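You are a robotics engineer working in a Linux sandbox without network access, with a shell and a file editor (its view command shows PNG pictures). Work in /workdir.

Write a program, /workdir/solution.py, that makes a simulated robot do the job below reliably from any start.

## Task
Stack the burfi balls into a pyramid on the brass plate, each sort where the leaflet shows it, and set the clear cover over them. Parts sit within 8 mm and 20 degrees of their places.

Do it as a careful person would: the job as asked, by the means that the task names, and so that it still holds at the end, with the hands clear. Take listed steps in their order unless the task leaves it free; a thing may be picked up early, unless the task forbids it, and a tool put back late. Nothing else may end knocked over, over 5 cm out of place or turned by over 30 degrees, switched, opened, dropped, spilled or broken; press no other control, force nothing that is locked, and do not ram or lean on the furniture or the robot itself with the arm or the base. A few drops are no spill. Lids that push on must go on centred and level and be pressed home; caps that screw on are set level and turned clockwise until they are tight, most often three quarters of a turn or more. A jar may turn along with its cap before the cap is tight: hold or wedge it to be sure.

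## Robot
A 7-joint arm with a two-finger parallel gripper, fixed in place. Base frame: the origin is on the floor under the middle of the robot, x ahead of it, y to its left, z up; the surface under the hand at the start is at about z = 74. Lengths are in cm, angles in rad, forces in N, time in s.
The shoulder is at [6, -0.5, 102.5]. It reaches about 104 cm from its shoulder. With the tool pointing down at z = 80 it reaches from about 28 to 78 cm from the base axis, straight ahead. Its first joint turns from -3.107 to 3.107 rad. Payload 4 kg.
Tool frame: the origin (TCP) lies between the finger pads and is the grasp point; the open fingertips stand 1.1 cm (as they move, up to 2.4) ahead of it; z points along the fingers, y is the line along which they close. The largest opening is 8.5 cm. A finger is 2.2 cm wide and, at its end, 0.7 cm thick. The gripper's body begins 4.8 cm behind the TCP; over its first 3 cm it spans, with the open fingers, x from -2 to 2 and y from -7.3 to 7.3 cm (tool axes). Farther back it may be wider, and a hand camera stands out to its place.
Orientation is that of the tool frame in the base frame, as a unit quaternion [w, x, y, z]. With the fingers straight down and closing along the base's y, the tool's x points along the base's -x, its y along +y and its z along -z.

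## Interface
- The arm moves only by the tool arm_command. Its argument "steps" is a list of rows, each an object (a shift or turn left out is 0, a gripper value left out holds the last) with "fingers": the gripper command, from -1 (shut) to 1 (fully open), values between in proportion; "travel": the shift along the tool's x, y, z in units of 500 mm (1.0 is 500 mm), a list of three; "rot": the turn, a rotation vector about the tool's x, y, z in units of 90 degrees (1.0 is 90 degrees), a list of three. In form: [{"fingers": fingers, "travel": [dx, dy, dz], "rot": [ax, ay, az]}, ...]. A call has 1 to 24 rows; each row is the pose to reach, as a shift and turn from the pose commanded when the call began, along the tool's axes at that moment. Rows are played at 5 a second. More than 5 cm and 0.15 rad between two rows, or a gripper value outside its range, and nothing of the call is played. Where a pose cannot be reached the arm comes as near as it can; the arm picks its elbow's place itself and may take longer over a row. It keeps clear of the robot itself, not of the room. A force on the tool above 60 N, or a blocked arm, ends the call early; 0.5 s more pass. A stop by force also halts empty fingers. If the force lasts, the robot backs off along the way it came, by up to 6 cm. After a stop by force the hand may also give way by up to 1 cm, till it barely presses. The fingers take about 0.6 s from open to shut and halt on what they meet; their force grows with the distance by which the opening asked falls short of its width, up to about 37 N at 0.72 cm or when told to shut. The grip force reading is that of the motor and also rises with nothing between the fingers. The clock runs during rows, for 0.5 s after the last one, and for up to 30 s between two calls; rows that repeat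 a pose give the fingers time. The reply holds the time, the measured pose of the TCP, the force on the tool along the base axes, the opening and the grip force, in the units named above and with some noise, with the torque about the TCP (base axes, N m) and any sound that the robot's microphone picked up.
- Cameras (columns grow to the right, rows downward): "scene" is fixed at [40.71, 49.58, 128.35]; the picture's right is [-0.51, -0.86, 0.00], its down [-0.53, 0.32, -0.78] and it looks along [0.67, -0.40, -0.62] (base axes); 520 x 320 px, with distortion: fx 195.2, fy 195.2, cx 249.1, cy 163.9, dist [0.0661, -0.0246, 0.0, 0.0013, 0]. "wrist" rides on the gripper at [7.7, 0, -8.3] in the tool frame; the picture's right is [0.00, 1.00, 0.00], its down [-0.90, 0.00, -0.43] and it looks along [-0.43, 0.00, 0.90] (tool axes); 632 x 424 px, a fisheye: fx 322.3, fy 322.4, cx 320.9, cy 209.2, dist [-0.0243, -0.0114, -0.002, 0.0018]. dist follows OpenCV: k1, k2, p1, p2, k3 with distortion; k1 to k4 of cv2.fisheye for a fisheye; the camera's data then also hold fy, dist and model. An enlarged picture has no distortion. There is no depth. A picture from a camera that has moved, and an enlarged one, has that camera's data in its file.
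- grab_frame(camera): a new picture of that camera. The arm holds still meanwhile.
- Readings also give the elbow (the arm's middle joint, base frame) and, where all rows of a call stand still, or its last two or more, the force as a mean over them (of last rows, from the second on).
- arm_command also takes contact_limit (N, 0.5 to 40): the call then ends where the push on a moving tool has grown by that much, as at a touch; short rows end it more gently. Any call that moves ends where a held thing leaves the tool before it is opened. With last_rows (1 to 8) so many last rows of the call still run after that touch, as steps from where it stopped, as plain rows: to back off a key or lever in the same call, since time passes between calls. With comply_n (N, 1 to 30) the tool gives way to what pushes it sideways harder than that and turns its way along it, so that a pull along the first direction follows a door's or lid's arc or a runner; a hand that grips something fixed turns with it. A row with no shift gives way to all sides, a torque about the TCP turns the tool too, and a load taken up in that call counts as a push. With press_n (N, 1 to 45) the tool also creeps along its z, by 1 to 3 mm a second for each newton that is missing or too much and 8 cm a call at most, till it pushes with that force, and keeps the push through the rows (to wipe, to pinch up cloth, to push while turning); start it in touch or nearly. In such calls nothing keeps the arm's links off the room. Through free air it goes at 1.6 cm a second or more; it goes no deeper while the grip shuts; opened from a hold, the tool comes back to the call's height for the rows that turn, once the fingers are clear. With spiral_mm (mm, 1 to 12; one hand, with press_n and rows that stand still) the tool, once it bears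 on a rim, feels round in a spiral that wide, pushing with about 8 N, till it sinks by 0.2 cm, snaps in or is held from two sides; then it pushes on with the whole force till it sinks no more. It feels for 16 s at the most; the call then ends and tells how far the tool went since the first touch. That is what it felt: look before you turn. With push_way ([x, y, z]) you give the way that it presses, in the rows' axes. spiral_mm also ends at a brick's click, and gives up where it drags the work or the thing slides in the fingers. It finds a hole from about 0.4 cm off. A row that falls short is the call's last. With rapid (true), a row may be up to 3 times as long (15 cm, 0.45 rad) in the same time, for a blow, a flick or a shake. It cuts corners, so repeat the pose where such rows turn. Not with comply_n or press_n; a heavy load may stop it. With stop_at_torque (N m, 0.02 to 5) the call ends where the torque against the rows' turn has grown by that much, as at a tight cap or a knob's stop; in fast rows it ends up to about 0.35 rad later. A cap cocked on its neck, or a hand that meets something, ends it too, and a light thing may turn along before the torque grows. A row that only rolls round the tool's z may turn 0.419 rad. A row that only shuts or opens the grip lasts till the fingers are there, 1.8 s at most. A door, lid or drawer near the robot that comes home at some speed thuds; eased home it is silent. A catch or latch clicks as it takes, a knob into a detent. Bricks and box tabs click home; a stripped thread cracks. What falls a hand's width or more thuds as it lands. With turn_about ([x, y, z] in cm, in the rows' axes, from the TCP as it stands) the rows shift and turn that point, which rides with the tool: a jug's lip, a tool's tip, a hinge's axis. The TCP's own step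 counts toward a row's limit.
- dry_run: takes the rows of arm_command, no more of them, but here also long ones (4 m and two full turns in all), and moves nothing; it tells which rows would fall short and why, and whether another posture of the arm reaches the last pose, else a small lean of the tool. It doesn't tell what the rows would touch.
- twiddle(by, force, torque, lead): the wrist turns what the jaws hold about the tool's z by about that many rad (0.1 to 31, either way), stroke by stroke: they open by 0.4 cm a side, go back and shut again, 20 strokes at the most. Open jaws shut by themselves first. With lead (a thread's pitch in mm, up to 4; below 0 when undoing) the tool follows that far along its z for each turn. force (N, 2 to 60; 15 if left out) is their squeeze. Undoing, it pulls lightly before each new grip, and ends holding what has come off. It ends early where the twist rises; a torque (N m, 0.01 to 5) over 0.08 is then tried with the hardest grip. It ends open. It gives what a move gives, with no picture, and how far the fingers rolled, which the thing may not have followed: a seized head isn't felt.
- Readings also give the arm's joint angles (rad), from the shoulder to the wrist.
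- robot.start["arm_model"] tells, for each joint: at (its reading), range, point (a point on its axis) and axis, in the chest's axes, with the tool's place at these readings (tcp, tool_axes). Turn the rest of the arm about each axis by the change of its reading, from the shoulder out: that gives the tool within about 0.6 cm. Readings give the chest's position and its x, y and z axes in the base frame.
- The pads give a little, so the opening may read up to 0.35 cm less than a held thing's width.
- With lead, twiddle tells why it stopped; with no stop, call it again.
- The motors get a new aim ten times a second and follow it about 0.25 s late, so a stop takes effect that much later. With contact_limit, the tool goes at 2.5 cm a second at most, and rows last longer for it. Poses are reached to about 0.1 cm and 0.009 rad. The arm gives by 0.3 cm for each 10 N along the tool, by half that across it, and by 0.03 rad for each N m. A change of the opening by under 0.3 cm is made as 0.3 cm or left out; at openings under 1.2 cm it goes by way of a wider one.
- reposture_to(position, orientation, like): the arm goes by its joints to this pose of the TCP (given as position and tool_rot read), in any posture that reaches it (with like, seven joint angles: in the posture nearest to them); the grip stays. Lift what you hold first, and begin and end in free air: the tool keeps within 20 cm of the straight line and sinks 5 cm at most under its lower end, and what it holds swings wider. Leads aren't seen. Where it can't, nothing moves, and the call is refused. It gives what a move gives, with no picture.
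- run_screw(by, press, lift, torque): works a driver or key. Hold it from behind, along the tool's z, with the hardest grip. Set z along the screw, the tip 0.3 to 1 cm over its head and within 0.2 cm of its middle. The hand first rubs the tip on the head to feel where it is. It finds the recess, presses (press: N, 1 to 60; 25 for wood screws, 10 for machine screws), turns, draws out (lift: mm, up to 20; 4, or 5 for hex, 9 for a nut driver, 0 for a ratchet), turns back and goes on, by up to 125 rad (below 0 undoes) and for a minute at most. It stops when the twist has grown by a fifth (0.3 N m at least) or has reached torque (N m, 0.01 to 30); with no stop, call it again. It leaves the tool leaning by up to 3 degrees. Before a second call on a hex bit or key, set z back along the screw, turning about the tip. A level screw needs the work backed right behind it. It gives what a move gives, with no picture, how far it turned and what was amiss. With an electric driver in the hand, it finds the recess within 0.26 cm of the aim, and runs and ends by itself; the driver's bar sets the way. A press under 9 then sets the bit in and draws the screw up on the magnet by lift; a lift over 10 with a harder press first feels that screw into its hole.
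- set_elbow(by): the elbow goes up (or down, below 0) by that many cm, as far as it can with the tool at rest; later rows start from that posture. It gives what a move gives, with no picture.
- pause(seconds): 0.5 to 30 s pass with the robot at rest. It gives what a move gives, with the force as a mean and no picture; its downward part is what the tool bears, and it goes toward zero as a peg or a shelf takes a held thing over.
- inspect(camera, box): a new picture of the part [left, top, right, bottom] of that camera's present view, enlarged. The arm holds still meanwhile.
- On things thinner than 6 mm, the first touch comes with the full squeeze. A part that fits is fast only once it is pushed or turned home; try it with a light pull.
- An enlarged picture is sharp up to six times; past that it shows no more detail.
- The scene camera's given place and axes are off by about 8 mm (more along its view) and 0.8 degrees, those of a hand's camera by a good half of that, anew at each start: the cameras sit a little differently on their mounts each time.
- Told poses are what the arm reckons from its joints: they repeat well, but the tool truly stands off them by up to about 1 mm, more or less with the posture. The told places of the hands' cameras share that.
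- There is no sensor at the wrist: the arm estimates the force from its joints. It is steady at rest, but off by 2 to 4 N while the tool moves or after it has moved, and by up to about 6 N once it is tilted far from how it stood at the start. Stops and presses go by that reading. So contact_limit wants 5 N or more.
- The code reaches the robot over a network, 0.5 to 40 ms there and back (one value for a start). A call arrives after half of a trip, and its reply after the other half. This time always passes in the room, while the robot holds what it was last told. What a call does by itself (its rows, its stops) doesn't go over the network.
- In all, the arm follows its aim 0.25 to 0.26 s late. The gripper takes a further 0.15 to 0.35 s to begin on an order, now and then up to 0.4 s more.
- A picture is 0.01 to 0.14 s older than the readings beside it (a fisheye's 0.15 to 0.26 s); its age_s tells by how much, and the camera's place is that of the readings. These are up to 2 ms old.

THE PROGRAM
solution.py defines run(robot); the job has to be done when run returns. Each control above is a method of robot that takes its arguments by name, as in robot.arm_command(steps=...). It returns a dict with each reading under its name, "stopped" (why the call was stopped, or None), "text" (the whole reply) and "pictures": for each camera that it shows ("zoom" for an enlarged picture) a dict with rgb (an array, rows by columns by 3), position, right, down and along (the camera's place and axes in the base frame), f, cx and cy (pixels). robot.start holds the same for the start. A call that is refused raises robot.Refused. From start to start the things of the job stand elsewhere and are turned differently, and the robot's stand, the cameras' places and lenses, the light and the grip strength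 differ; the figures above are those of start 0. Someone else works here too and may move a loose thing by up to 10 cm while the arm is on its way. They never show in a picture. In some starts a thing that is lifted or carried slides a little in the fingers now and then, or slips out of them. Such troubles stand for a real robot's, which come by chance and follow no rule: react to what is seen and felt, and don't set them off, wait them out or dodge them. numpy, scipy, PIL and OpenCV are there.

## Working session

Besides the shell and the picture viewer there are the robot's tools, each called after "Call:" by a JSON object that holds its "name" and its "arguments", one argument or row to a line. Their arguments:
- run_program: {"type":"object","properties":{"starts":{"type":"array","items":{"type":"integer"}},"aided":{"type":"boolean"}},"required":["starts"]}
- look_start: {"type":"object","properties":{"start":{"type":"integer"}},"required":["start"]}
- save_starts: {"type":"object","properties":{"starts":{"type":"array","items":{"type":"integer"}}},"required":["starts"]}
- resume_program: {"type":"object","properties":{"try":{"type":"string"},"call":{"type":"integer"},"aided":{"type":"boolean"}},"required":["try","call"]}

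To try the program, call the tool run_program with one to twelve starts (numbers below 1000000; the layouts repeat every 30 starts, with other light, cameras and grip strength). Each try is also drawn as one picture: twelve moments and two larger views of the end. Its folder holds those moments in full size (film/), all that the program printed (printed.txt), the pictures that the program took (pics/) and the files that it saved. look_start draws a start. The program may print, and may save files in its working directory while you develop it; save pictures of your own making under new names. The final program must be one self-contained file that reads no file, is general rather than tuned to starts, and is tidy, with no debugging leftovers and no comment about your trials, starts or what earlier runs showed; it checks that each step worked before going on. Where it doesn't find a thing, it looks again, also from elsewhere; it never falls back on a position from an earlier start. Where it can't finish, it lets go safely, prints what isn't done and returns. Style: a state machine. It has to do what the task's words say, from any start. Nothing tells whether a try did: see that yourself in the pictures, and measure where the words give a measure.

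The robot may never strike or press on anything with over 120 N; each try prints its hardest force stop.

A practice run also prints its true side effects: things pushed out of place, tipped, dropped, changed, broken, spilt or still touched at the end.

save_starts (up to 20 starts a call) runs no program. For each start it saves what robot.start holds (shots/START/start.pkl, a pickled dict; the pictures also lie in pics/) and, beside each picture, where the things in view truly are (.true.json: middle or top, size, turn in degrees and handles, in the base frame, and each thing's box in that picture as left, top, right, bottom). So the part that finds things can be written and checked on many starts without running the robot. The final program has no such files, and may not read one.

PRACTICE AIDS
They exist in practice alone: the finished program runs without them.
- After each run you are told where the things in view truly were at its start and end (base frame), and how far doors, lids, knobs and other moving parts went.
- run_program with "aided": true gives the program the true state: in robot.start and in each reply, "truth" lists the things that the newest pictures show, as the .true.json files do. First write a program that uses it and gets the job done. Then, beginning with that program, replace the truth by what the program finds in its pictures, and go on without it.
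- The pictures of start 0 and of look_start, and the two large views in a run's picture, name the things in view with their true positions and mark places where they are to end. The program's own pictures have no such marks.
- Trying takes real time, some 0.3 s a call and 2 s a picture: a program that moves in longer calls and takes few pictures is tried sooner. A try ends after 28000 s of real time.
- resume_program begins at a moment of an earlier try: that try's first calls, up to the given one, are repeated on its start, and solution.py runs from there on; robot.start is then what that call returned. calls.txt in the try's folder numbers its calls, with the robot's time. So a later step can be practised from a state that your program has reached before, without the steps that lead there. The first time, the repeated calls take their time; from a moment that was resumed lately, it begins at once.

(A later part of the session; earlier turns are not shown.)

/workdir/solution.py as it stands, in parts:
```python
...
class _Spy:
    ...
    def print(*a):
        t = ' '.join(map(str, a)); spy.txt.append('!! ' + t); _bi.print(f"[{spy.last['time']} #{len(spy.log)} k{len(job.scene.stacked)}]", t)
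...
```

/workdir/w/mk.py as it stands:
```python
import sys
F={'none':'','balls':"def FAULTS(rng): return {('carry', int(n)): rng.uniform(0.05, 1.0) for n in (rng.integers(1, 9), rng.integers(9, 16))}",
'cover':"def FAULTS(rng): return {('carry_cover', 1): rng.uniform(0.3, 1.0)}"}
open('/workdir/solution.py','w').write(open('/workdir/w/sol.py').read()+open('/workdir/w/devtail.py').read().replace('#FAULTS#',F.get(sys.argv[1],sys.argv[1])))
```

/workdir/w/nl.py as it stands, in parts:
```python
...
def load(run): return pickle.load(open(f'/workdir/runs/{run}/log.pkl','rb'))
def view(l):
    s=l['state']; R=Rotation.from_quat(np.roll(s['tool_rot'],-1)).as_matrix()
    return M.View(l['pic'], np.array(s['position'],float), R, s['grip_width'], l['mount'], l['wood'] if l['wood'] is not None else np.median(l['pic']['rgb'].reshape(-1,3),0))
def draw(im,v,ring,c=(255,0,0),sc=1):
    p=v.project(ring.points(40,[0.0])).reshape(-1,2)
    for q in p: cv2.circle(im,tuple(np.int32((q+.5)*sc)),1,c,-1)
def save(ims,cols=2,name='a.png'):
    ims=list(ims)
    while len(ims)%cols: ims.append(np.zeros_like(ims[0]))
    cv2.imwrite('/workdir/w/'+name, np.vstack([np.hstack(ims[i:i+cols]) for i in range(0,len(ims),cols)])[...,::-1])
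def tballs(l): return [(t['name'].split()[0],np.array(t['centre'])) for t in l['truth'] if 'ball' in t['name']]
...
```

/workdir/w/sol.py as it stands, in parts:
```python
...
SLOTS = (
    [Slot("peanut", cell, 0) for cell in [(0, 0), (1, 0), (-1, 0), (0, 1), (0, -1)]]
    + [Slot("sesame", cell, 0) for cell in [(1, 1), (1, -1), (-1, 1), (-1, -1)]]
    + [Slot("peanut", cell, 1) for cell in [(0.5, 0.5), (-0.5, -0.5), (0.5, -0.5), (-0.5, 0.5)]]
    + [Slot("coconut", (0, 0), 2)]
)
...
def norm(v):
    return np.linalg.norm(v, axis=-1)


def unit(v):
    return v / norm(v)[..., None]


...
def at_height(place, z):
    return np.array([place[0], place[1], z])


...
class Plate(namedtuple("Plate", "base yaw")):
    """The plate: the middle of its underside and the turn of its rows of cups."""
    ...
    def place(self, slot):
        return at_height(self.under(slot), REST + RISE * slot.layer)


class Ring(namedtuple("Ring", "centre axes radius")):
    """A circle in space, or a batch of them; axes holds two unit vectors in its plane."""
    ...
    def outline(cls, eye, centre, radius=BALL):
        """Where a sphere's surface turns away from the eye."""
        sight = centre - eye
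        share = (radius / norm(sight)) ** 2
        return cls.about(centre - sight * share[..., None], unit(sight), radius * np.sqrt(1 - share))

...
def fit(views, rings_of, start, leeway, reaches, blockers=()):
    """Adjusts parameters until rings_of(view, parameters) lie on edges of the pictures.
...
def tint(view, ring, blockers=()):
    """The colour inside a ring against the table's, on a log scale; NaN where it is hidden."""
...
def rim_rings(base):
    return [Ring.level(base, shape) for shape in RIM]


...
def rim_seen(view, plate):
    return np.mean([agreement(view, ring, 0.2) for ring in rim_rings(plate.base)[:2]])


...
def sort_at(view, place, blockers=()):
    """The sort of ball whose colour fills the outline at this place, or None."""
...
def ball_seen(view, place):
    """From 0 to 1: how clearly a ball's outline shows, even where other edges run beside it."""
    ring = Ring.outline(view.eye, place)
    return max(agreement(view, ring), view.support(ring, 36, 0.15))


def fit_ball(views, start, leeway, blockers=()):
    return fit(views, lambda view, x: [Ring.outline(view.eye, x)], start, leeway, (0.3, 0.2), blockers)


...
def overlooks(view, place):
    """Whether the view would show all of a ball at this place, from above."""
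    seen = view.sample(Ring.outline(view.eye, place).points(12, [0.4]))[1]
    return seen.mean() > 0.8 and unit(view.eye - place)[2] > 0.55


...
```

Call:
{"name": "run_program", "arguments": {
  "starts": [123,124,125,126,127,128,129,130,131,133]
}}

```text
start 123: the program ran to its end; ended at 519 s after 322 calls; force stops 0; side effects: none; picture: runs/018_start123/film.png
truly, at the start (base frame, cm): brass plate middle [71.2, 13.4, 74.8], turned -173.0 degrees; peanut burfi ball middle [60.9, 43.8, 76.0], turned 93.0 degrees; peanut burfi ball middle [66.4, 43.9, 76.0], turned 46.0 degrees; peanut burfi ball middle [72.4, 43.6, 76.0], turned -75.0 degrees; peanut burfi ball middle [60.6, 37.7, 76.0], turned -8.0 degrees; peanut burfi ball middle [66.8, 37.8, 76.0], turned -129.0 degrees; sesame burfi ball middle [57.1, -4.4, 76.0], turned -93.0 degrees; sesame burfi ball middle [58.7, -9.8, 76.0], turned 82.0 degrees; sesame burfi ball middle [65.2, -10.8, 76.0], turned 17.0 degrees; sesame burfi ball middle [68.8, -6.3, 76.0], turned -46.0 degrees; peanut burfi ball middle [72.4, 37.3, 76.0], turned 85.0 degrees; peanut burfi ball middle [60.0, 31.9, 76.0], turned 108.0 degrees; peanut burfi ball middle [66.5, 31.9, 76.0], turned -69.0 degrees; peanut burfi ball middle [72.5, 31.4, 76.0], turned -10.0 degrees; coconut burfi ball middle [63.0, -5.3, 76.0], turned -172.0 degrees; clear cover middle [64.9, -31.0, 80.1], turned -33.0 degrees
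truly, at the end (base frame, cm): brass plate middle [71.2, 13.4, 74.8], turned -173.0 degrees; peanut burfi ball middle [69.2, 15.0, 77.9], turned 58.0 degrees; peanut burfi ball middle [73.2, 11.8, 78.0], turned -15.0 degrees; peanut burfi ball middle [69.6, 11.4, 78.0], turned -142.0 degrees; peanut burfi ball middle [72.8, 15.4, 78.0], turned -90.0 degrees; peanut burfi ball middle [71.7, 9.8, 76.0], turned 177.0 degrees; sesame burfi ball middle [75.2, 10.3, 76.0], turned -112.0 degrees; sesame burfi ball middle [68.1, 9.4, 76.0], turned -20.0 degrees; sesame burfi ball middle [67.2, 16.6, 76.0], turned 4.0 degrees; sesame burfi ball middle [74.4, 17.4, 76.0], turned -152.0 degrees; peanut burfi ball middle [70.8, 17.0, 76.0], turned 14.0 degrees; peanut burfi ball middle [67.6, 13.0, 76.0], turned 87.0 degrees; coconut burfi ball middle [71.2, 13.4, 79.9], turned 127.0 degrees; clear cover middle [71.2, 13.5, 80.5], turned 7.0 degrees; steel tray middle [62.4, -7.7, 74.6], turned -100.0 degrees; leaflet middle [96.0, 12.3, 87.3], turned -91.0 degrees
Done: the pyramid is covered.

start 124: the program ran to its end; ended at 532 s after 320 calls; force stops 0; side effects: none; picture: runs/018_start124/film.png
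truly, at the start (base frame, cm): brass plate middle [59.1, -1.5, 74.8], turned -100.0 degrees; peanut burfi ball middle [53.8, 31.0, 76.0], turned 91.0 degrees; peanut burfi ball middle [59.4, 30.9, 76.0], turned 44.0 degrees; peanut burfi ball middle [65.4, 30.4, 76.0], turned -77.0 degrees; peanut burfi ball middle [53.3, 24.9, 76.0], turned -10.0 degrees; peanut burfi ball middle [59.5, 24.8, 76.0], turned -131.0 degrees; sesame burfi ball middle [50.2, -19.5, 76.0], turned -100.0 degrees; sesame burfi ball middle [51.1, -25.1, 76.0], turned 75.0 degrees; sesame burfi ball middle [57.5, -26.8, 76.0], turned 11.0 degrees; sesame burfi ball middle [61.6, -22.8, 76.0], turned -53.0 degrees; peanut burfi ball middle [65.1, 24.2, 76.0], turned 83.0 degrees; peanut burfi ball middle [52.5, 19.2, 76.0], turned 106.0 degrees; peanut burfi ball middle [59.0, 18.9, 76.0], turned -71.0 degrees; peanut burfi ball middle [65.0, 18.3, 76.0], turned -12.0 degrees; coconut burfi ball middle [55.9, -21.1, 76.0], turned -179.0 degrees; clear cover middle [59.6, -46.7, 80.1], turned -174.0 degrees
truly, at the end (base frame, cm): brass plate middle [59.1, -1.5, 74.8], turned -100.0 degrees; peanut burfi ball middle [57.6, 0.5, 78.0], turned 36.0 degrees; peanut burfi ball middle [56.9, -3.0, 78.0], turned -55.0 degrees; peanut burfi ball middle [60.5, -3.6, 77.9], turned -131.0 degrees; peanut burfi ball middle [61.2, -0.1, 78.0], turned -113.0 degrees; peanut burfi ball middle [58.5, -5.1, 76.0], turned 153.0 degrees; sesame burfi ball middle [63.3, 1.4, 76.0], turned 154.0 degrees; sesame burfi ball middle [56.2, 2.6, 76.0], turned 62.0 degrees; sesame burfi ball middle [54.9, -4.4, 76.0], turned -92.0 degrees; sesame burfi ball middle [62.0, -5.7, 76.0], turned -72.0 degrees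; peanut burfi ball middle [59.7, 2.0, 76.0], turned 8.0 degrees; peanut burfi ball middle [55.5, -0.9, 76.0], turned 65.0 degrees; coconut burfi ball middle [59.0, -1.6, 79.9], turned 121.0 degrees; clear cover middle [59.0, -1.5, 80.5], turned -134.0 degrees; steel tray middle [55.1, -23.4, 74.6], turned -106.0 degrees; leaflet middle [85.3, -1.5, 87.3], turned -91.0 degrees
Done: the pyramid is covered.

start 125: the program ran to its end; ended at 541 s after 320 calls; force stops 0; side effects: none; picture: runs/018_start125/film.png
truly, at the start (base frame, cm): brass plate middle [48.4, 4.1, 74.8], turned 94.0 degrees; peanut burfi ball middle [54.0, 33.6, 76.0], turned 104.0 degrees; peanut burfi ball middle [59.4, 34.7, 76.0], turned 56.0 degrees; peanut burfi ball middle [65.4, 35.5, 76.0], turned -64.0 degrees; peanut burfi ball middle [54.7, 27.5, 76.0], turned 3.0 degrees; peanut burfi ball middle [60.8, 28.7, 76.0], turned -119.0 degrees; sesame burfi ball middle [46.3, -16.0, 76.0], turned -71.0 degrees; sesame burfi ball middle [49.8, -20.4, 76.0], turned 104.0 degrees; sesame burfi ball middle [56.2, -18.8, 76.0], turned 40.0 degrees; sesame burfi ball middle [57.8, -13.3, 76.0], turned -24.0 degrees; peanut burfi ball middle [66.5, 29.3, 76.0], turned 96.0 degrees; peanut burfi ball middle [55.2, 21.7, 76.0], turned 118.0 degrees; peanut burfi ball middle [61.6, 22.9, 76.0], turned -59.0 degrees; peanut burfi ball middle [67.6, 23.5, 76.0], turned 0.0 degrees; coconut burfi ball middle [52.0, -14.5, 76.0], turned -150.0 degrees; clear cover middle [56.6, -42.6, 80.1], turned -143.0 degrees
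truly, at the end (base frame, cm): brass plate middle [48.4, 4.1, 74.8], turned 94.0 degrees; peanut burfi ball middle [50.1, 6.0, 77.9], turned 21.0 degrees; peanut burfi ball middle [50.3, 2.3, 78.0], turned 14.0 degrees; peanut burfi ball middle [46.5, 5.7, 78.0], turned -106.0 degrees; peanut burfi ball middle [44.8, 3.8, 76.0], turned -16.0 degrees; peanut burfi ball middle [48.7, 0.5, 76.0], turned -178.0 degrees; sesame burfi ball middle [52.3, 0.7, 76.0], turned -76.0 degrees; sesame burfi ball middle [45.1, 0.2, 76.0], turned 11.0 degrees; sesame burfi ball middle [44.5, 7.4, 76.0], turned 35.0 degrees; sesame burfi ball middle [51.7, 7.9, 76.0], turned -125.0 degrees; peanut burfi ball middle [46.7, 2.1, 77.9], turned 12.0 degrees; peanut burfi ball middle [52.0, 4.3, 76.0], turned -94.0 degrees; peanut burfi ball middle [48.1, 7.6, 76.0], turned -59.0 degrees; coconut burfi ball middle [48.4, 4.0, 79.9], turned 157.0 degrees; clear cover middle [48.4, 4.0, 80.5], turned -97.0 degrees; steel tray middle [52.4, -17.0, 74.6], turned -77.0 degrees
Done: the pyramid is covered.

start 126: the program ran to its end; ended at 531 s after 320 calls; force stops 0; side effects: none; picture: runs/018_start126/film.png
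truly, at the start (base frame, cm): brass plate middle [60.0, -1.9, 74.8], turned 171.0 degrees; peanut burfi ball middle [56.8, 29.1, 76.0], turned 97.0 degrees; peanut burfi ball middle [62.3, 29.6, 76.0], turned 49.0 degrees; peanut burfi ball middle [68.3, 29.7, 76.0], turned -71.0 degrees; peanut burfi ball middle [56.8, 23.0, 76.0], turned -4.0 degrees; peanut burfi ball middle [63.0, 23.5, 76.0], turned -125.0 degrees; sesame burfi ball middle [58.6, -20.2, 76.0], turned -84.0 degrees; sesame burfi ball middle [61.1, -25.3, 76.0], turned 91.0 degrees; sesame burfi ball middle [67.7, -25.2, 76.0], turned 27.0 degrees; sesame burfi ball middle [70.5, -20.2, 76.0], turned -37.0 degrees; peanut burfi ball middle [68.7, 23.4, 76.0], turned 89.0 degrees; peanut burfi ball middle [56.6, 17.2, 76.0], turned 111.0 degrees; peanut burfi ball middle [63.1, 17.6, 76.0], turned -65.0 degrees; peanut burfi ball middle [69.1, 17.5, 76.0], turned -7.0 degrees; coconut burfi ball middle [64.6, -20.1, 76.0], turned -163.0 degrees; clear cover middle [73.2, -44.2, 80.1], turned 120.0 degrees
truly, at the end (base frame, cm): brass plate middle [60.0, -1.9, 74.8], turned 171.0 degrees; peanut burfi ball middle [57.9, -3.4, 78.0], turned 0.0 degrees; peanut burfi ball middle [61.5, -4.0, 77.9], turned -10.0 degrees; peanut burfi ball middle [58.6, 0.2, 77.9], turned -131.0 degrees; peanut burfi ball middle [60.6, 1.7, 76.0], turned -78.0 degrees; peanut burfi ball middle [59.4, -5.5, 76.0], turned 163.0 degrees; sesame burfi ball middle [64.1, 1.1, 76.0], turned 173.0 degrees; sesame burfi ball middle [57.1, 2.3, 76.0], turned 79.0 degrees; sesame burfi ball middle [55.8, -4.9, 76.0], turned -80.0 degrees; sesame burfi ball middle [63.0, -6.1, 76.0], turned -58.0 degrees; peanut burfi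 ball middle [62.0, -0.4, 77.9], turned -10.0 degrees; peanut burfi ball middle [60.0, -1.9, 76.0], turned 48.0 degrees; peanut burfi ball middle [56.4, -1.3, 76.0], turned -47.0 degrees; coconut burfi ball middle [60.0, -1.9, 79.9], turned 131.0 degrees; clear cover middle [59.9, -1.9, 80.5], turned 151.0 degrees; steel tray middle [64.4, -22.6, 74.6], turned -90.0 degrees
Done: the pyramid is covered.

start 127: the program ran to its end; ended at 642 s after 384 calls; force stops 0; side effects: none; picture: runs/018_start127/film.png
truly, at the start (base frame, cm): brass plate middle [66.3, 13.6, 74.8], turned -77.0 degrees; peanut burfi ball middle [52.8, 46.0, 76.0], turned 90.0 degrees; peanut burfi ball middle [58.4, 45.8, 76.0], turned 43.0 degrees; peanut burfi ball middle [64.4, 45.2, 76.0], turned -78.0 degrees; peanut burfi ball middle [52.2, 39.9, 76.0], turned -11.0 degrees; peanut burfi ball middle [58.4, 39.7, 76.0], turned -132.0 degrees; sesame burfi ball middle [59.1, -4.4, 76.0], turned -83.0 degrees; sesame burfi ball middle [61.6, -9.5, 76.0], turned 92.0 degrees; sesame burfi ball middle [68.2, -9.2, 76.0], turned 28.0 degrees; sesame burfi ball middle [71.0, -4.2, 76.0], turned -36.0 degrees; peanut burfi ball middle [64.0, 38.9, 76.0], turned 82.0 degrees; peanut burfi ball middle [51.3, 34.2, 76.0], turned 105.0 degrees; peanut burfi ball middle [57.8, 33.8, 76.0], turned -72.0 degrees; peanut burfi ball middle [63.7, 33.0, 76.0], turned -13.0 degrees; coconut burfi ball middle [65.0, -4.2, 76.0], turned -162.0 degrees; clear cover middle [65.8, -28.7, 80.1], turned 51.0 degrees
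truly, at the end (base frame, cm): brass plate middle [66.3, 13.5, 74.8], turned -77.0 degrees; peanut burfi ball middle [64.2, 14.9, 77.9], turned 55.0 degrees; peanut burfi ball middle [68.5, 12.2, 78.0], turned 11.0 degrees; peanut burfi ball middle [64.9, 11.4, 77.9], turned 176.0 degrees; peanut burfi ball middle [67.6, 15.7, 77.9], turned -94.0 degrees; peanut burfi ball middle [67.1, 10.1, 76.0], turned 175.0 degrees; sesame burfi ball middle [70.6, 10.8, 76.0], turned -97.0 degrees; sesame burfi ball middle [63.6, 9.2, 76.0], turned -7.0 degrees; sesame burfi ball middle [62.0, 16.3, 76.0], turned 18.0 degrees; sesame burfi ball middle [69.1, 17.8, 76.0], turned -139.0 degrees; peanut burfi ball middle [62.8, 12.8, 76.0], turned 121.0 degrees; peanut burfi ball middle [65.5, 17.1, 76.0], turned 57.0 degrees; peanut burfi ball middle [69.9, 14.4, 76.0], turned -89.0 degrees; coconut burfi ball middle [66.3, 13.5, 79.9], turned 140.0 degrees; clear cover middle [66.3, 13.6, 80.5], turned 90.0 degrees; leaflet middle [91.0, 13.0, 87.3], turned -92.0 degrees
carry_cover: stopped in row 9: the held thing left the tool; the commanded pose is now the measured one
Done: the pyramid is covered.

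start 128: the program ran to its end; ended at 647 s after 388 calls; force stops 0; side effects: none; picture: runs/018_start128/film.png
truly, at the start (base frame, cm): brass plate middle [59.9, 14.5, 74.8], turned 0.0 degrees; peanut burfi ball middle [53.8, 46.8, 76.0], turned 85.0 degrees; peanut burfi ball middle [59.3, 46.0, 76.0], turned 37.0 degrees; peanut burfi ball middle [65.1, 44.8, 76.0], turned -83.0 degrees; peanut burfi ball middle [52.5, 40.8, 76.0], turned -17.0 degrees; peanut burfi ball middle [58.7, 39.9, 76.0], turned -138.0 degrees; sesame burfi ball middle [50.3, -8.2, 76.0], turned -72.0 degrees; sesame burfi ball middle [53.7, -12.8, 76.0], turned 102.0 degrees; sesame burfi ball middle [60.2, -11.3, 76.0], turned 38.0 degrees; sesame burfi ball middle [61.9, -5.9, 76.0], turned -25.0 degrees; peanut burfi ball middle [64.2, 38.6, 76.0], turned 76.0 degrees; peanut burfi ball middle [51.1, 35.2, 76.0], turned 99.0 degrees; peanut burfi ball middle [57.5, 34.2, 76.0], turned -78.0 degrees; peanut burfi ball middle [63.3, 32.8, 76.0], turned -19.0 degrees; coconut burfi ball middle [56.1, -7.0, 76.0], turned -151.0 degrees; clear cover middle [57.5, -31.0, 80.1], turned -69.0 degrees
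truly, at the end (base frame, cm): brass plate middle [59.9, 14.5, 74.8], turned 0.0 degrees; peanut burfi ball middle [58.1, 16.3, 78.0], turned 37.0 degrees; peanut burfi ball middle [61.7, 12.7, 77.9], turned 0.0 degrees; peanut burfi ball middle [58.1, 12.7, 77.9], turned 162.0 degrees; peanut burfi ball middle [61.8, 16.3, 78.0], turned -13.0 degrees; peanut burfi ball middle [59.9, 10.9, 76.0], turned 161.0 degrees; sesame burfi ball middle [63.5, 10.9, 76.0], turned -92.0 degrees; sesame burfi ball middle [56.3, 10.9, 76.0], turned 0.0 degrees; sesame burfi ball middle [56.3, 18.1, 76.0], turned 22.0 degrees; sesame burfi ball middle [63.5, 18.1, 76.0], turned -141.0 degrees; peanut burfi ball middle [59.9, 18.1, 76.0], turned 75.0 degrees; peanut burfi ball middle [56.3, 14.5, 76.0], turned 72.0 degrees; peanut burfi ball middle [59.9, 14.5, 76.0], turned 30.0 degrees; coconut burfi ball middle [60.0, 14.5, 79.8], turned -130.0 degrees; clear cover middle [60.0, 14.4, 80.5], turned -22.0 degrees; steel tray middle [56.4, -9.5, 74.6], turned -79.0 degrees
carry: the plate isn't where it was
Done: the pyramid is covered.

start 129: the program ran to its end; ended at 1068 s after 643 calls; force stops 0; side effects: none; picture: runs/018_start129/film.png
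truly, at the start (base frame, cm): brass plate middle [52.1, 12.6, 74.8], turned -86.0 degrees; peanut burfi ball middle [42.7, 41.7, 76.0], turned 94.0 degrees; peanut burfi ball middle [48.2, 41.8, 76.0], turned 46.0 degrees; peanut burfi ball middle [54.2, 41.5, 76.0], turned -74.0 degrees; peanut burfi ball middle [42.4, 35.5, 76.0], turned -7.0 degrees; peanut burfi ball middle [48.6, 35.7, 76.0], turned -129.0 degrees; sesame burfi ball middle [51.3, -5.2, 76.0], turned -82.0 degrees; sesame burfi ball middle [53.9, -10.3, 76.0], turned 93.0 degrees; sesame burfi ball middle [60.5, -9.9, 76.0], turned 29.0 degrees; sesame burfi ball middle [63.2, -4.9, 76.0], turned -35.0 degrees; peanut burfi ball middle [54.3, 35.3, 76.0], turned 86.0 degrees; peanut burfi ball middle [41.9, 29.8, 76.0], turned 108.0 degrees; peanut burfi ball middle [48.4, 29.8, 76.0], turned -69.0 degrees; peanut burfi ball middle [54.4, 29.4, 76.0], turned -10.0 degrees; coconut burfi ball middle [57.3, -5.0, 76.0], turned -161.0 degrees; clear cover middle [77.7, -28.1, 80.1], turned -58.0 degrees
truly, at the end (base frame, cm): brass plate middle [52.1, 12.6, 74.8], turned -86.0 degrees; peanut burfi ball middle [50.1, 14.2, 78.0], turned 53.0 degrees; peanut burfi ball middle [54.0, 10.9, 77.9], turned 3.0 degrees; peanut burfi ball middle [50.4, 10.7, 78.0], turned -160.0 degrees; peanut burfi ball middle [53.7, 14.5, 78.0], turned -92.0 degrees; peanut burfi ball middle [52.3, 9.0, 76.0], turned 173.0 degrees; sesame burfi ball middle [55.4, 16.4, 76.0], turned 167.0 degrees; sesame burfi ball middle [48.2, 15.9, 76.0], turned 76.0 degrees; sesame burfi ball middle [48.7, 8.8, 76.0], turned -80.0 degrees; sesame burfi ball middle [55.9, 9.2, 76.0], turned -54.0 degrees; peanut burfi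 ball middle [51.8, 16.2, 76.0], turned 26.0 degrees; peanut burfi ball middle [48.5, 12.3, 76.0], turned 83.0 degrees; coconut burfi ball middle [52.1, 12.5, 79.9], turned 137.0 degrees; clear cover middle [52.2, 12.6, 80.5], turned -22.0 degrees; steel tray middle [48.3, 35.7, 74.6], turned -92.0 degrees; steel tray middle [57.2, -7.5, 74.6], turned -88.0 degrees
check_stack: the stack doesn't look as it should
set_down: the ball's seat is blocked
check_stack: the stack doesn't look as it should
check_stack: the stack doesn't look as it should
choose: no sesame ball in sight
choose: no sesame ball in sight
Done: the pyramid is covered.

start 130: the program ran to its end; ended at 543 s after 322 calls; force stops 0; side effects: none; picture: runs/018_start130/film.png
truly, at the start (base frame, cm): brass plate middle [56.3, 7.9, 74.8], turned 4.0 degrees; peanut burfi ball middle [45.5, 41.5, 76.0], turned 66.0 degrees; peanut burfi ball middle [50.5, 39.0, 76.0], turned 18.0 degrees; peanut burfi ball middle [55.7, 36.0, 76.0], turned -102.0 degrees; peanut burfi ball middle [42.4, 36.2, 76.0], turned -35.0 degrees; peanut burfi ball middle [48.0, 33.4, 76.0], turned -156.0 degrees; sesame burfi ball middle [52.7, -8.8, 76.0], turned -83.0 degrees; sesame burfi ball middle [55.2, -13.9, 76.0], turned 91.0 degrees; sesame burfi ball middle [61.8, -13.8, 76.0], turned 27.0 degrees; sesame burfi ball middle [64.6, -8.8, 76.0], turned -36.0 degrees; peanut burfi ball middle [52.8, 30.4, 76.0], turned 58.0 degrees; peanut burfi ball middle [39.2, 31.3, 76.0], turned 80.0 degrees; peanut burfi ball middle [45.0, 28.3, 76.0], turned -96.0 degrees; peanut burfi ball middle [50.1, 25.2, 76.0], turned -38.0 degrees; coconut burfi ball middle [58.7, -8.7, 76.0], turned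 -162.0 degrees; clear cover middle [42.6, -36.2, 80.1], turned 124.0 degrees
truly, at the end (base frame, cm): brass plate middle [56.3, 7.9, 74.8], turned 4.0 degrees; peanut burfi ball middle [54.4, 9.5, 77.9], turned 23.0 degrees; peanut burfi ball middle [58.3, 6.2, 77.9], turned -27.0 degrees; peanut burfi ball middle [56.5, 4.3, 76.0], turned -161.0 degrees; peanut burfi ball middle [54.6, 5.9, 78.0], turned -124.0 degrees; peanut burfi ball middle [56.1, 11.5, 76.0], turned 141.0 degrees; sesame burfi ball middle [59.7, 11.7, 76.0], turned 170.0 degrees; sesame burfi ball middle [52.5, 11.2, 76.0], turned 80.0 degrees; sesame burfi ball middle [52.9, 4.0, 76.0], turned -75.0 degrees; sesame burfi ball middle [60.1, 4.5, 76.0], turned -55.0 degrees; peanut burfi ball middle [58.0, 9.8, 78.0], turned -9.0 degrees; peanut burfi ball middle [52.7, 7.6, 76.0], turned -118.0 degrees; coconut burfi ball middle [56.3, 7.8, 79.9], turned 138.0 degrees; clear cover middle [56.2, 7.7, 80.5], turned 178.0 degrees; steel tray middle [58.5, -11.2, 74.6], turned -90.0 degrees; steel tray middle [47.7, 33.5, 74.6], turned -120.0 degrees
Done: the pyramid is covered.

start 131: the program ran to its end; ended at 533 s after 322 calls; force stops 0; side effects: none; picture: runs/018_start131/film.png
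truly, at the start (base frame, cm): brass plate middle [71.2, 7.7, 74.8], turned -93.0 degrees; peanut burfi ball middle [55.7, 36.5, 76.0], turned 107.0 degrees; peanut burfi ball middle [61.1, 37.9, 76.0], turned 59.0 degrees; peanut burfi ball middle [67.0, 39.0, 76.0], turned -61.0 degrees; peanut burfi ball middle [56.8, 30.5, 76.0], turned 6.0 degrees; peanut burfi ball middle [62.8, 32.1, 76.0], turned -115.0 degrees; sesame burfi ball middle [57.1, -9.3, 76.0], turned -81.0 degrees; sesame burfi ball middle [59.8, -14.3, 76.0], turned 93.0 degrees; sesame burfi ball middle [66.4, -13.9, 76.0], turned 29.0 degrees; sesame burfi ball middle [69.0, -8.8, 76.0], turned -34.0 degrees; peanut burfi ball middle [68.4, 32.9, 76.0], turned 99.0 degrees; peanut burfi ball middle [57.6, 24.7, 76.0], turned 121.0 degrees; peanut burfi ball middle [63.9, 26.3, 76.0], turned -56.0 degrees; peanut burfi ball middle [69.8, 27.2, 76.0], turned 3.0 degrees; coconut burfi ball middle [63.1, -9.0, 76.0], turned -160.0 degrees; clear cover middle [86.6, -24.5, 80.1], turned 159.0 degrees
truly, at the end (base frame, cm): brass plate middle [71.2, 7.7, 74.8], turned -93.0 degrees; peanut burfi ball middle [69.5, 9.5, 78.0], turned 55.0 degrees; peanut burfi ball middle [72.9, 5.7, 77.9], turned 13.0 degrees; peanut burfi ball middle [69.3, 5.9, 77.9], turned -156.0 degrees; peanut burfi ball middle [73.0, 9.3, 77.9], turned -90.0 degrees; peanut burfi ball middle [71.0, 4.0, 76.0], turned -178.0 degrees; sesame burfi ball middle [74.6, 3.9, 76.0], turned -103.0 degrees; sesame burfi ball middle [67.4, 4.2, 76.0], turned -4.0 degrees; sesame burfi ball middle [67.8, 11.5, 76.0], turned 10.0 degrees; sesame burfi ball middle [74.9, 11.1, 76.0], turned -154.0 degrees; peanut burfi ball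 middle [71.3, 11.2, 76.0], turned 35.0 degrees; peanut burfi ball middle [67.6, 7.8, 76.0], turned 94.0 degrees; coconut burfi ball middle [71.2, 7.6, 79.9], turned 133.0 degrees; clear cover middle [71.1, 7.7, 80.5], turned -177.0 degrees; steel tray middle [63.0, -11.5, 74.6], turned -88.0 degrees; steel tray middle [62.5, 32.0, 74.6], turned -79.0 degrees
Done: the pyramid is covered.

start 133: the program ran to its end; ended at 644 s after 390 calls; force stops 0; side effects: none; picture: runs/018_start133/film.png
truly, at the start (base frame, cm): brass plate middle [46.2, 7.7, 74.8], turned -98.0 degrees; peanut burfi ball middle [55.3, 41.6, 76.0], turned 98.0 degrees; peanut burfi ball middle [60.8, 42.2, 76.0], turned 50.0 degrees; peanut burfi ball middle [66.8, 42.3, 76.0], turned -70.0 degrees; peanut burfi ball middle [55.5, 35.5, 76.0], turned -3.0 degrees; peanut burfi ball middle [61.6, 36.1, 76.0], turned -124.0 degrees; sesame burfi ball middle [57.3, -10.9, 76.0], turned -99.0 degrees; sesame burfi ball middle [58.4, -16.5, 76.0], turned 76.0 degrees; sesame burfi ball middle [64.8, -18.1, 76.0], turned 11.0 degrees; sesame burfi ball middle [68.8, -14.1, 76.0], turned -52.0 degrees; peanut burfi ball middle [67.3, 36.1, 76.0], turned 90.0 degrees; peanut burfi ball middle [55.4, 29.7, 76.0], turned 112.0 degrees; peanut burfi ball middle [61.8, 30.2, 76.0], turned -65.0 degrees; peanut burfi ball middle [67.8, 30.2, 76.0], turned -6.0 degrees; coconut burfi ball middle [63.1, -12.4, 76.0], turned -178.0 degrees; clear cover middle [52.0, -37.5, 80.1], turned 142.0 degrees
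truly, at the end (base frame, cm): brass plate middle [46.2, 7.7, 74.8], turned -98.0 degrees; peanut burfi ball middle [48.3, 9.2, 77.9], turned 93.0 degrees; peanut burfi ball middle [47.8, 5.6, 77.9], turned -4.0 degrees; peanut burfi ball middle [44.7, 9.7, 78.0], turned -141.0 degrees; peanut burfi ball middle [42.7, 8.2, 76.0], turned -42.0 degrees; peanut burfi ball middle [45.7, 4.1, 76.0], turned 165.0 degrees; sesame burfi ball middle [50.3, 10.8, 76.0], turned 144.0 degrees; sesame burfi ball middle [49.3, 3.6, 76.0], turned 52.0 degrees; sesame burfi ball middle [42.2, 4.6, 76.0], turned -98.0 degrees; sesame burfi ball middle [43.2, 11.8, 76.0], turned -78.0 degrees; peanut burfi ball middle [44.2, 6.1, 77.9], turned 75.0 degrees; peanut burfi ball middle [46.3, 7.7, 76.0], turned 61.0 degrees; peanut burfi ball middle [46.7, 11.3, 76.0], turned -81.0 degrees; coconut burfi ball middle [46.3, 7.6, 79.9], turned -158.0 degrees; clear cover middle [46.0, 7.6, 80.5], turned -164.0 degrees; steel tray middle [62.3, -14.8, 74.6], turned -106.0 degrees
carry_cover: stopped in row 8: the held thing left the tool; the commanded pose is now the measured one
Done: the pyramid is covered.
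```

```bash
cd /workdir/w; python mk.py none; ls ../runs/018_start129 ../runs/018_start129/pics | head -20
```

```text
../runs/018_start129:
calls.txt
film
film.png
pics
printed.txt
solution.py

../runs/018_start129/pics:
000_scene.json
000_scene.png
000_wrist.json
000_wrist.png
003_wrist.json
003_wrist.png
006_wrist.json
006_wrist.png
009_wrist.json
009_wrist.png
011_wrist.json
```

Call:
{"name": "run_program", "arguments": {
  "starts": [128,129],
  "aided": true
}}

```text
start 128: the program ran to its end; ended at 708 s after 439 calls; force stops 0; side effects: none; picture: runs/019_start128/film.png
truly, at the start (base frame, cm): brass plate middle [59.9, 14.5, 74.8], turned 0.0 degrees; peanut burfi ball middle [53.8, 46.8, 76.0], turned 85.0 degrees; peanut burfi ball middle [59.3, 46.0, 76.0], turned 37.0 degrees; peanut burfi ball middle [65.1, 44.8, 76.0], turned -83.0 degrees; peanut burfi ball middle [52.5, 40.8, 76.0], turned -17.0 degrees; peanut burfi ball middle [58.7, 39.9, 76.0], turned -138.0 degrees; sesame burfi ball middle [50.3, -8.2, 76.0], turned -72.0 degrees; sesame burfi ball middle [53.7, -12.8, 76.0], turned 102.0 degrees; sesame burfi ball middle [60.2, -11.3, 76.0], turned 38.0 degrees; sesame burfi ball middle [61.9, -5.9, 76.0], turned -25.0 degrees; peanut burfi ball middle [64.2, 38.6, 76.0], turned 76.0 degrees; peanut burfi ball middle [51.1, 35.2, 76.0], turned 99.0 degrees; peanut burfi ball middle [57.5, 34.2, 76.0], turned -78.0 degrees; peanut burfi ball middle [63.3, 32.8, 76.0], turned -19.0 degrees; coconut burfi ball middle [56.1, -7.0, 76.0], turned -151.0 degrees; clear cover middle [57.5, -31.0, 80.1], turned -69.0 degrees
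truly, at the end (base frame, cm): brass plate middle [59.9, 14.5, 74.8], turned 0.0 degrees; peanut burfi ball middle [58.1, 16.3, 77.9], turned 40.0 degrees; peanut burfi ball middle [61.7, 12.6, 77.9], turned -2.0 degrees; peanut burfi ball middle [58.1, 12.7, 77.9], turned -107.0 degrees; peanut burfi ball middle [61.7, 16.3, 77.9], turned -13.0 degrees; peanut burfi ball middle [59.9, 10.9, 76.0], turned 161.0 degrees; sesame burfi ball middle [63.5, 10.9, 76.0], turned -93.0 degrees; sesame burfi ball middle [56.3, 10.9, 76.0], turned 0.0 degrees; sesame burfi ball middle [56.3, 18.1, 76.0], turned 21.0 degrees; sesame burfi ball middle [63.5, 18.1, 76.0], turned -141.0 degrees; peanut burfi ball middle [59.9, 18.1, 76.0], turned 69.0 degrees; peanut burfi ball middle [56.3, 14.5, 76.0], turned 74.0 degrees; coconut burfi ball middle [59.9, 14.5, 79.9], turned -129.0 degrees; clear cover middle [59.9, 14.6, 80.5], turned -24.0 degrees; steel tray middle [58.4, 40.0, 74.6], turned -101.0 degrees; steel tray middle [56.4, -9.5, 74.6], turned -79.0 degrees
[461.4 #109 k13] aim: the coconut ball isn't where it was
[584.3 #143 k14] carry_cover: stopped in row 7: the held thing left the tool; the commanded pose is now the measured one
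[708.4 #175 k14] Done: the pyramid is covered.

start 129: the program ran to its end; ended at 1077 s after 659 calls; force stops 0; side effects: none; picture: runs/019_start129/film.png
truly, at the start (base frame, cm): brass plate middle [52.1, 12.6, 74.8], turned -86.0 degrees; peanut burfi ball middle [42.7, 41.7, 76.0], turned 94.0 degrees; peanut burfi ball middle [48.2, 41.8, 76.0], turned 46.0 degrees; peanut burfi ball middle [54.2, 41.5, 76.0], turned -74.0 degrees; peanut burfi ball middle [42.4, 35.5, 76.0], turned -7.0 degrees; peanut burfi ball middle [48.6, 35.7, 76.0], turned -129.0 degrees; sesame burfi ball middle [51.3, -5.2, 76.0], turned -82.0 degrees; sesame burfi ball middle [53.9, -10.3, 76.0], turned 93.0 degrees; sesame burfi ball middle [60.5, -9.9, 76.0], turned 29.0 degrees; sesame burfi ball middle [63.2, -4.9, 76.0], turned -35.0 degrees; peanut burfi ball middle [54.3, 35.3, 76.0], turned 86.0 degrees; peanut burfi ball middle [41.9, 29.8, 76.0], turned 108.0 degrees; peanut burfi ball middle [48.4, 29.8, 76.0], turned -69.0 degrees; peanut burfi ball middle [54.4, 29.4, 76.0], turned -10.0 degrees; coconut burfi ball middle [57.3, -5.0, 76.0], turned -161.0 degrees; clear cover middle [77.7, -28.1, 80.1], turned -58.0 degrees
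truly, at the end (base frame, cm): brass plate middle [52.1, 12.6, 74.8], turned -86.0 degrees; peanut burfi ball middle [50.2, 14.3, 78.0], turned 55.0 degrees; peanut burfi ball middle [54.0, 10.9, 77.9], turned 3.0 degrees; peanut burfi ball middle [50.4, 10.7, 77.9], turned -159.0 degrees; peanut burfi ball middle [53.8, 14.5, 77.9], turned -93.0 degrees; peanut burfi ball middle [52.3, 9.0, 76.0], turned 170.0 degrees; sesame burfi ball middle [55.4, 16.5, 76.0], turned 162.0 degrees; sesame burfi ball middle [48.2, 15.9, 76.0], turned 77.0 degrees; sesame burfi ball middle [48.7, 8.7, 76.0], turned -80.0 degrees; sesame burfi ball middle [55.9, 9.3, 76.0], turned -56.0 degrees; peanut burfi ball middle [51.8, 16.2, 76.0], turned 27.0 degrees; peanut burfi ball middle [48.5, 12.4, 76.0], turned 83.0 degrees; coconut burfi ball middle [52.1, 12.6, 80.0], turned 135.0 degrees; clear cover middle [52.1, 12.6, 80.5], turned -21.0 degrees; steel tray middle [48.3, 35.7, 74.6], turned -92.0 degrees; steel tray middle [57.2, -7.5, 74.6], turned -88.0 degrees
[263.7 #65 k6] check_stack: the stack doesn't look as it should
[368.5 #93 k5] set_down: the ball's seat is blocked
[518.1 #129 k8] check_stack: the stack doesn't look as it should
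[625.3 #159 k9] check_stack: the stack doesn't look as it should
[701.6 #183 k8] choose: no sesame ball in sight
[810.3 #213 k9] check_stack: the stack doesn't look as it should
[1076.8 #275 k14] Done: the pyramid is covered.
```

```bash
cd /workdir/w; cp sol.py ../solution.py; grep -h survey ../runs/019*/notes.txt | cut -c1-140 | sort -u -k4 | head -3; cat > d22.py <<'E'
from nl import *
L=load('019_start129')
ims=[]
for i in (64,128,158,212):
    l=L[i]; v=view(l); plate=M.Plate(*l['plate']); im=l['pic']['rgb'].copy()
    for k in l['stacked']:
        s=M.SLOTS[k]; p=plate.place(s)
        if s.sort=='sesame':
            f=M.fit_ball([v],p,M.LEVEL); print(i,l['tag'],k,M.sort_at(v,p),'%.2f'%M.norm(f-p),np.array(M.tint(v,M.Ring.outline(v.eye,p))))
    ims.append(im)
save(ims)
L=load('019_start128')
for l in L[106:109]:
    v=view(l); p=[q for n,q in tballs(l) if n=='coconut']
    if p: print(l['tag'],p[0],M.sort_at(v,p[0]),M.ball_seen(v,p[0]),np.array(M.tint(v,M.Ring.outline(v.eye,p[0]))))
E
python d22.py
```

```text
21.2 #6 survey k0 mount [ 0.09 -0.14 -0.3  -0.    0.   -0.  ] wood [156. 139.  92.]
21.3 #6 survey k0 mount [ 0.21 -0.74 -0.08 -0.01  0.01 -0.  ] wood [151. 133.  81.]
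468.1 #110 survey k13 mount [ 0.21 -0.74 -0.08 -0.01  0.01 -0.  ] wood [151. 133.  81.]
64 check_stack 5 None 0.09 [-0.68 -0.04 -0.24  0.06 -0.93]
128 check_stack 6 sesame 0.05 [-0.75 -0.07 -0.24  0.06 -1.22]
128 check_stack 5 None 0.03 [-0.64 -0.   -0.17  0.06 -1.  ]
128 check_stack 7 sesame 0.07 [-0.75 -0.06 -0.23  0.05 -1.02]
158 check_stack 6 sesame 0.02 [-0.71 -0.07 -0.23  0.05 -1.04]
158 check_stack 5 None 0.09 [-0.66 -0.04 -0.24  0.06 -0.92]
158 check_stack 8 sesame 0.06 [-0.77 -0.06 -0.24  0.07 -1.27]
158 check_stack 7 sesame 0.07 [-0.72 -0.04 -0.24  0.06 -1.02]
212 check_stack 6 sesame 0.03 [-0.72 -0.06 -0.23  0.05 -1.07]
212 check_stack 5 None 0.11 [-0.69 -0.02 -0.26  0.05 -0.94]
212 check_stack 8 sesame 0.02 [-0.76 -0.06 -0.24  0.07 -1.26]
212 check_stack 7 sesame 0.09 [-0.71 -0.05 -0.24  0.06 -1.01]
check_stack [56.1 -7.  76. ] coconut 0.746268656716418 [ 0.31 -0.16 -0.29  0.02 -0.2 ]
aim [56.1 -7.  76. ] None 0.0 [nan nan nan nan nan]
aim [56.1 -7.  76. ] None 0.0 [nan nan nan nan nan]
```

View /workdir/w/a.png

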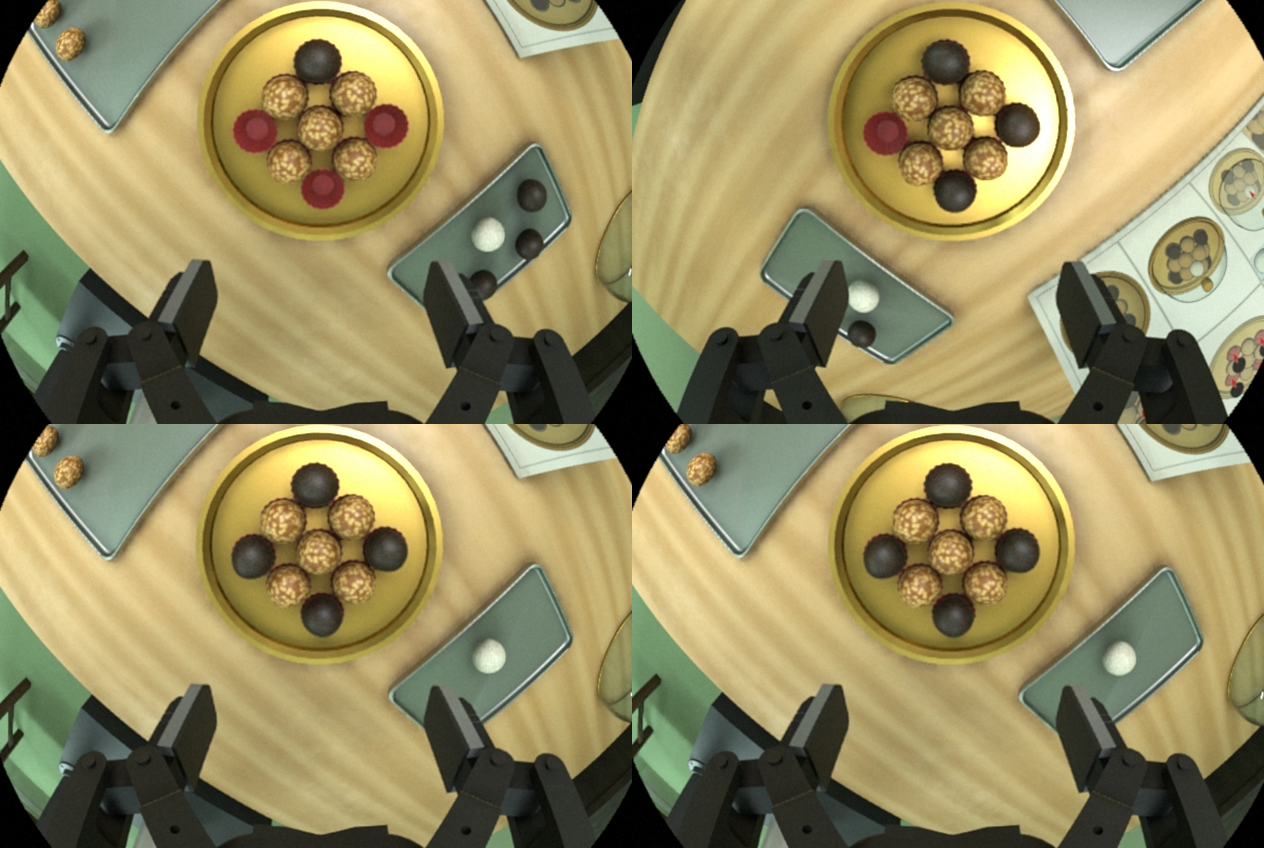

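```bash
cd /workdir/w; cat > d23.py <<'E'
from nl import *
import glob, sys, pickle
rows=[]; rims=[]
for run in sorted(glob.glob('../runs/01[0-9]_*/log.pkl'))[int(sys.argv[1])::2]:
    run=run.split('/')[-2]
    try: L=load(run)
    except Exception: continue
    for i,l in enumerate(L):
        if not l['truth'] or l['tag'] in('calibrate','find_plate') or l['plate'] is None: continue
        v=view(l); T=tballs(l)
        if l['tag'] in ('carry','set_down','check_stack','review','carry_cover','check_cover'):
            pl=[t['centre'] for t in l['truth'] if 'plate' in t['name']]
            if pl and M.norm(np.array(pl[0])[:2]-l['plate'][0][:2])<.4:
                plate=M.Plate(*l['plate'])
                x=M.fit([v],lambda _,x:M.rim_rings(M.at_height(x,M.TABLE)),plate.base[:2],(1,1),(.25,.2)); s=M.Plate(M.at_height(x,M.TABLE),plate.yaw)
                rims.append((run,i,l['tag'],M.rim_seen(v,s),M.norm(s.base-plate.base)))
        if l['tag'] in ('aim','check_stack','review','survey'):
            for n,p in T:
                if not M.overlooks(v,p) or M.norm(p-v.eye)>45: continue
                if any(M.norm(np.cross(M.unit(p-v.eye),q-v.eye))<2.7 and M.norm(q-v.eye)<M.norm(p-v.eye)-.3 for _,q in T): continue
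                rows.append((run,i,l['tag'],n,*M.tint(v,M.Ring.outline(v.eye,p)),M.norm(p-v.eye)))
pickle.dump((rows,rims),open('m%s.pkl'%sys.argv[1],'wb'))
E
(python d23.py 0 & python d23.py 1; wait); cat > d24.py <<'E'
import pickle, numpy as np
np.set_printoptions(precision=3, suppress=True, linewidth=200)
A=[pickle.load(open(f'm{i}.pkl','rb')) for i in (0,1)]; rows=A[0][0]+A[1][0]; rims=A[0][1]+A[1][1]
print(len({r[0].split('_')[1] for r in rows}),'starts')
for n in ('sesame','coconut','peanut'):
    for near in (1,0):
        R=[r for r in rows if r[3]==n and (r[2]!='survey')==near and np.isfinite(r[4])]
        X=np.array([r[4:9] for r in R]); X=np.c_[X,X[:,4]-X[:,0]]
        print(n,'near' if near else 'survey',len(X))
        for j,f in enumerate('light red yellow mottle darkest d-l'.split()):
            runs=sorted({r[0] for r in R}); med=[np.median(X[[r[0]==u for r in R],j]) for u in runs]
            print('   %-8s'%f,np.percentile(X[:,j],[.1,1,50,99,99.9]),' run medians',np.percentile(med,[0,100]))
for t in ('carry','set_down','check_stack','review','carry_cover','check_cover'):
    X=np.array([r[3:] for r in rims if r[2]==t]); print(t,len(X),np.percentile(X[:,0],[0,.5,2,10,50]),np.percentile(X[:,1],[50,99,100]))
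print(sorted(rims,key=lambda r:r[3])[:8])
E
python d24.py
```

```text
67 starts
sesame near 6344
   light    [-1.602 -1.507 -1.158 -0.82  -0.679]  run medians [-1.335 -0.849]
   red      [-0.139 -0.121 -0.072  0.027  0.076]  run medians [-0.097 -0.035]
   yellow   [-0.267 -0.255 -0.202 -0.119 -0.084]  run medians [-0.23 -0.17]
   mottle   [0.034 0.038 0.058 0.111 0.159]  run medians [0.047 0.07 ]
   darkest  [-2.592 -2.317 -1.665 -1.148 -0.961]  run medians [-1.819 -1.288]
   d-l      [-1.082 -0.929 -0.5   -0.233 -0.173]  run medians [-0.596 -0.406]
sesame survey 3501
   light    [-1.466 -1.384 -1.124 -0.726 -0.62 ]  run medians [-1.314 -0.801]
   red      [-0.253 -0.228 -0.074  0.018  0.092]  run medians [-0.107 -0.045]
   yellow   [-0.276 -0.262 -0.21  -0.083  0.09 ]  run medians [-0.252 -0.158]
   mottle   [0.016 0.023 0.053 0.1   0.125]  run medians [0.039 0.066]
   darkest  [-2.204 -1.967 -1.513 -1.045 -0.938]  run medians [-1.676 -1.174]
   d-l      [-0.956 -0.731 -0.381 -0.219 -0.175]  run medians [-0.439 -0.318]
coconut near 2144
   light    [-0.011  0.05   0.269  0.496  0.577]  run medians [0.104 0.49 ]
   red      [-0.211 -0.201 -0.165 -0.133 -0.127]  run medians [-0.19  -0.145]
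   yellow   [-0.312 -0.306 -0.269 -0.232 -0.216]  run medians [-0.3   -0.242]
   mottle   [0.008 0.01  0.02  0.037 0.044]  run medians [0.011 0.032]
   darkest  [-0.596 -0.493 -0.145  0.2    0.284]  run medians [-0.426  0.056]
   d-l      [-0.779 -0.705 -0.418 -0.212 -0.199]  run medians [-0.618 -0.271]
coconut survey 1196
   light    [-0.035  0.045  0.287  0.539  0.592]  run medians [0.124 0.521]
   red      [-0.245 -0.238 -0.169 -0.134 -0.128]  run medians [-0.234 -0.142]
   yellow   [-0.312 -0.308 -0.269 -0.202 -0.08 ]  run medians [-0.308 -0.208]
   mottle   [0.008 0.009 0.019 0.039 0.154]  run medians [0.011 0.035]
   darkest  [-0.536 -0.398 -0.048  0.238  0.332]  run medians [-0.227  0.186]
   d-l      [-0.639 -0.57  -0.328 -0.225 -0.205]  run medians [-0.465 -0.282]
peanut near 14444
   light    [-0.742 -0.608 -0.283 -0.003  0.092]  run medians [-0.446 -0.001]
   red      [0.042 0.062 0.111 0.159 0.175]  run medians [0.091 0.134]
   yellow   [0.078 0.096 0.151 0.214 0.242]  run medians [0.117 0.185]
   mottle   [0.029 0.035 0.054 0.076 0.095]  run medians [0.045 0.065]
   darkest  [-1.589 -1.256 -0.428 -0.102  0.018]  run medians [-0.573 -0.135]
   d-l      [-0.906 -0.719 -0.132 -0.016  0.004]  run medians [-0.185 -0.089]
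peanut survey 7288
   light    [-0.743 -0.585 -0.228  0.096  0.158]  run medians [-0.427  0.036]
   red      [-0.067 -0.035  0.107  0.15   0.17 ]  run medians [-0.003  0.13 ]
   yellow   [-0.057 -0.02   0.142  0.214  0.274]  run medians [0.035 0.18 ]
   mottle   [0.02  0.025 0.04  0.062 0.083]  run medians [0.03  0.048]
   darkest  [-1.153 -0.947 -0.363  0.008  0.126]  run medians [-0.624 -0.081]
   d-l      [-0.634 -0.478 -0.134  0.001  0.02 ]  run medians [-0.267 -0.055]
carry 1177 [0.    0.498 0.747 0.881 0.932] [0.044 0.144 0.354]
set_down 1169 [0.    0.55  0.803 0.915 0.988] [0.029 0.118 0.287]
check_stack 1150 [0.468 0.812 0.884 0.942 0.987] [0.045 0.12  0.157]
review 660 [0.542 0.874 0.921 0.96  0.991] [0.041 0.124 0.249]
carry_cover 86 [0.656 0.671 0.694 0.71  0.825] [0.047 0.126 0.171]
check_cover 387 [0.644 0.68  0.711 0.757 0.842] [0.059 0.157 0.2  ]
[('016_start100', 143, 'carry', np.float64(0.0), np.float64(0.0)), ('016_start100', 144, 'set_down', np.float64(0.0), np.float64(0.0)), ('016_start102', 87, 'set_down', np.float64(0.0), np.float64(0.0)), ('015_start91', 166, 'carry', np.float64(0.0), np.float64(0.0)), ('015_start91', 167, 'set_down', np.float64(0.0), np.float64(0.0)), ('010_start41', 25, 'carry', np.float64(0.2822253570798801), np.float64(0.038789085776628575)), ('012_start45', 129, 'set_down', np.float64(0.3645833333333333), np.float64(0.07877032113595289)), ('010_start33', 67, 'carry', np.float64(0.37666195190947666), np.float64(0.09737519343067941))]
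```

```bash
cd /workdir/w; grep -E 'choose k0|choose k13' ../runs/019_start128/notes.txt | grep -o "('c', \[[^]]*\])"; python - <<'E'
from nl import *
L=load('019_start128'); ims=[]
for l in L[107:109]:
    v=view(l); im=l['pic']['rgb'].copy(); print(l['ball']); draw(im,v,M.Ring.outline(v.eye,l['ball'][1])); ims.append(im)
save(ims)
E
```

```text
('c', [56.0, -6.9, 76.1])
('c', [64.7, 35.5, 75.7])
('c', [56.1, -6.8, 76.2])
('coconut', array([64.66, 35.48, 75.71]))
('coconut', array([64.66, 35.48, 75.71]))
```

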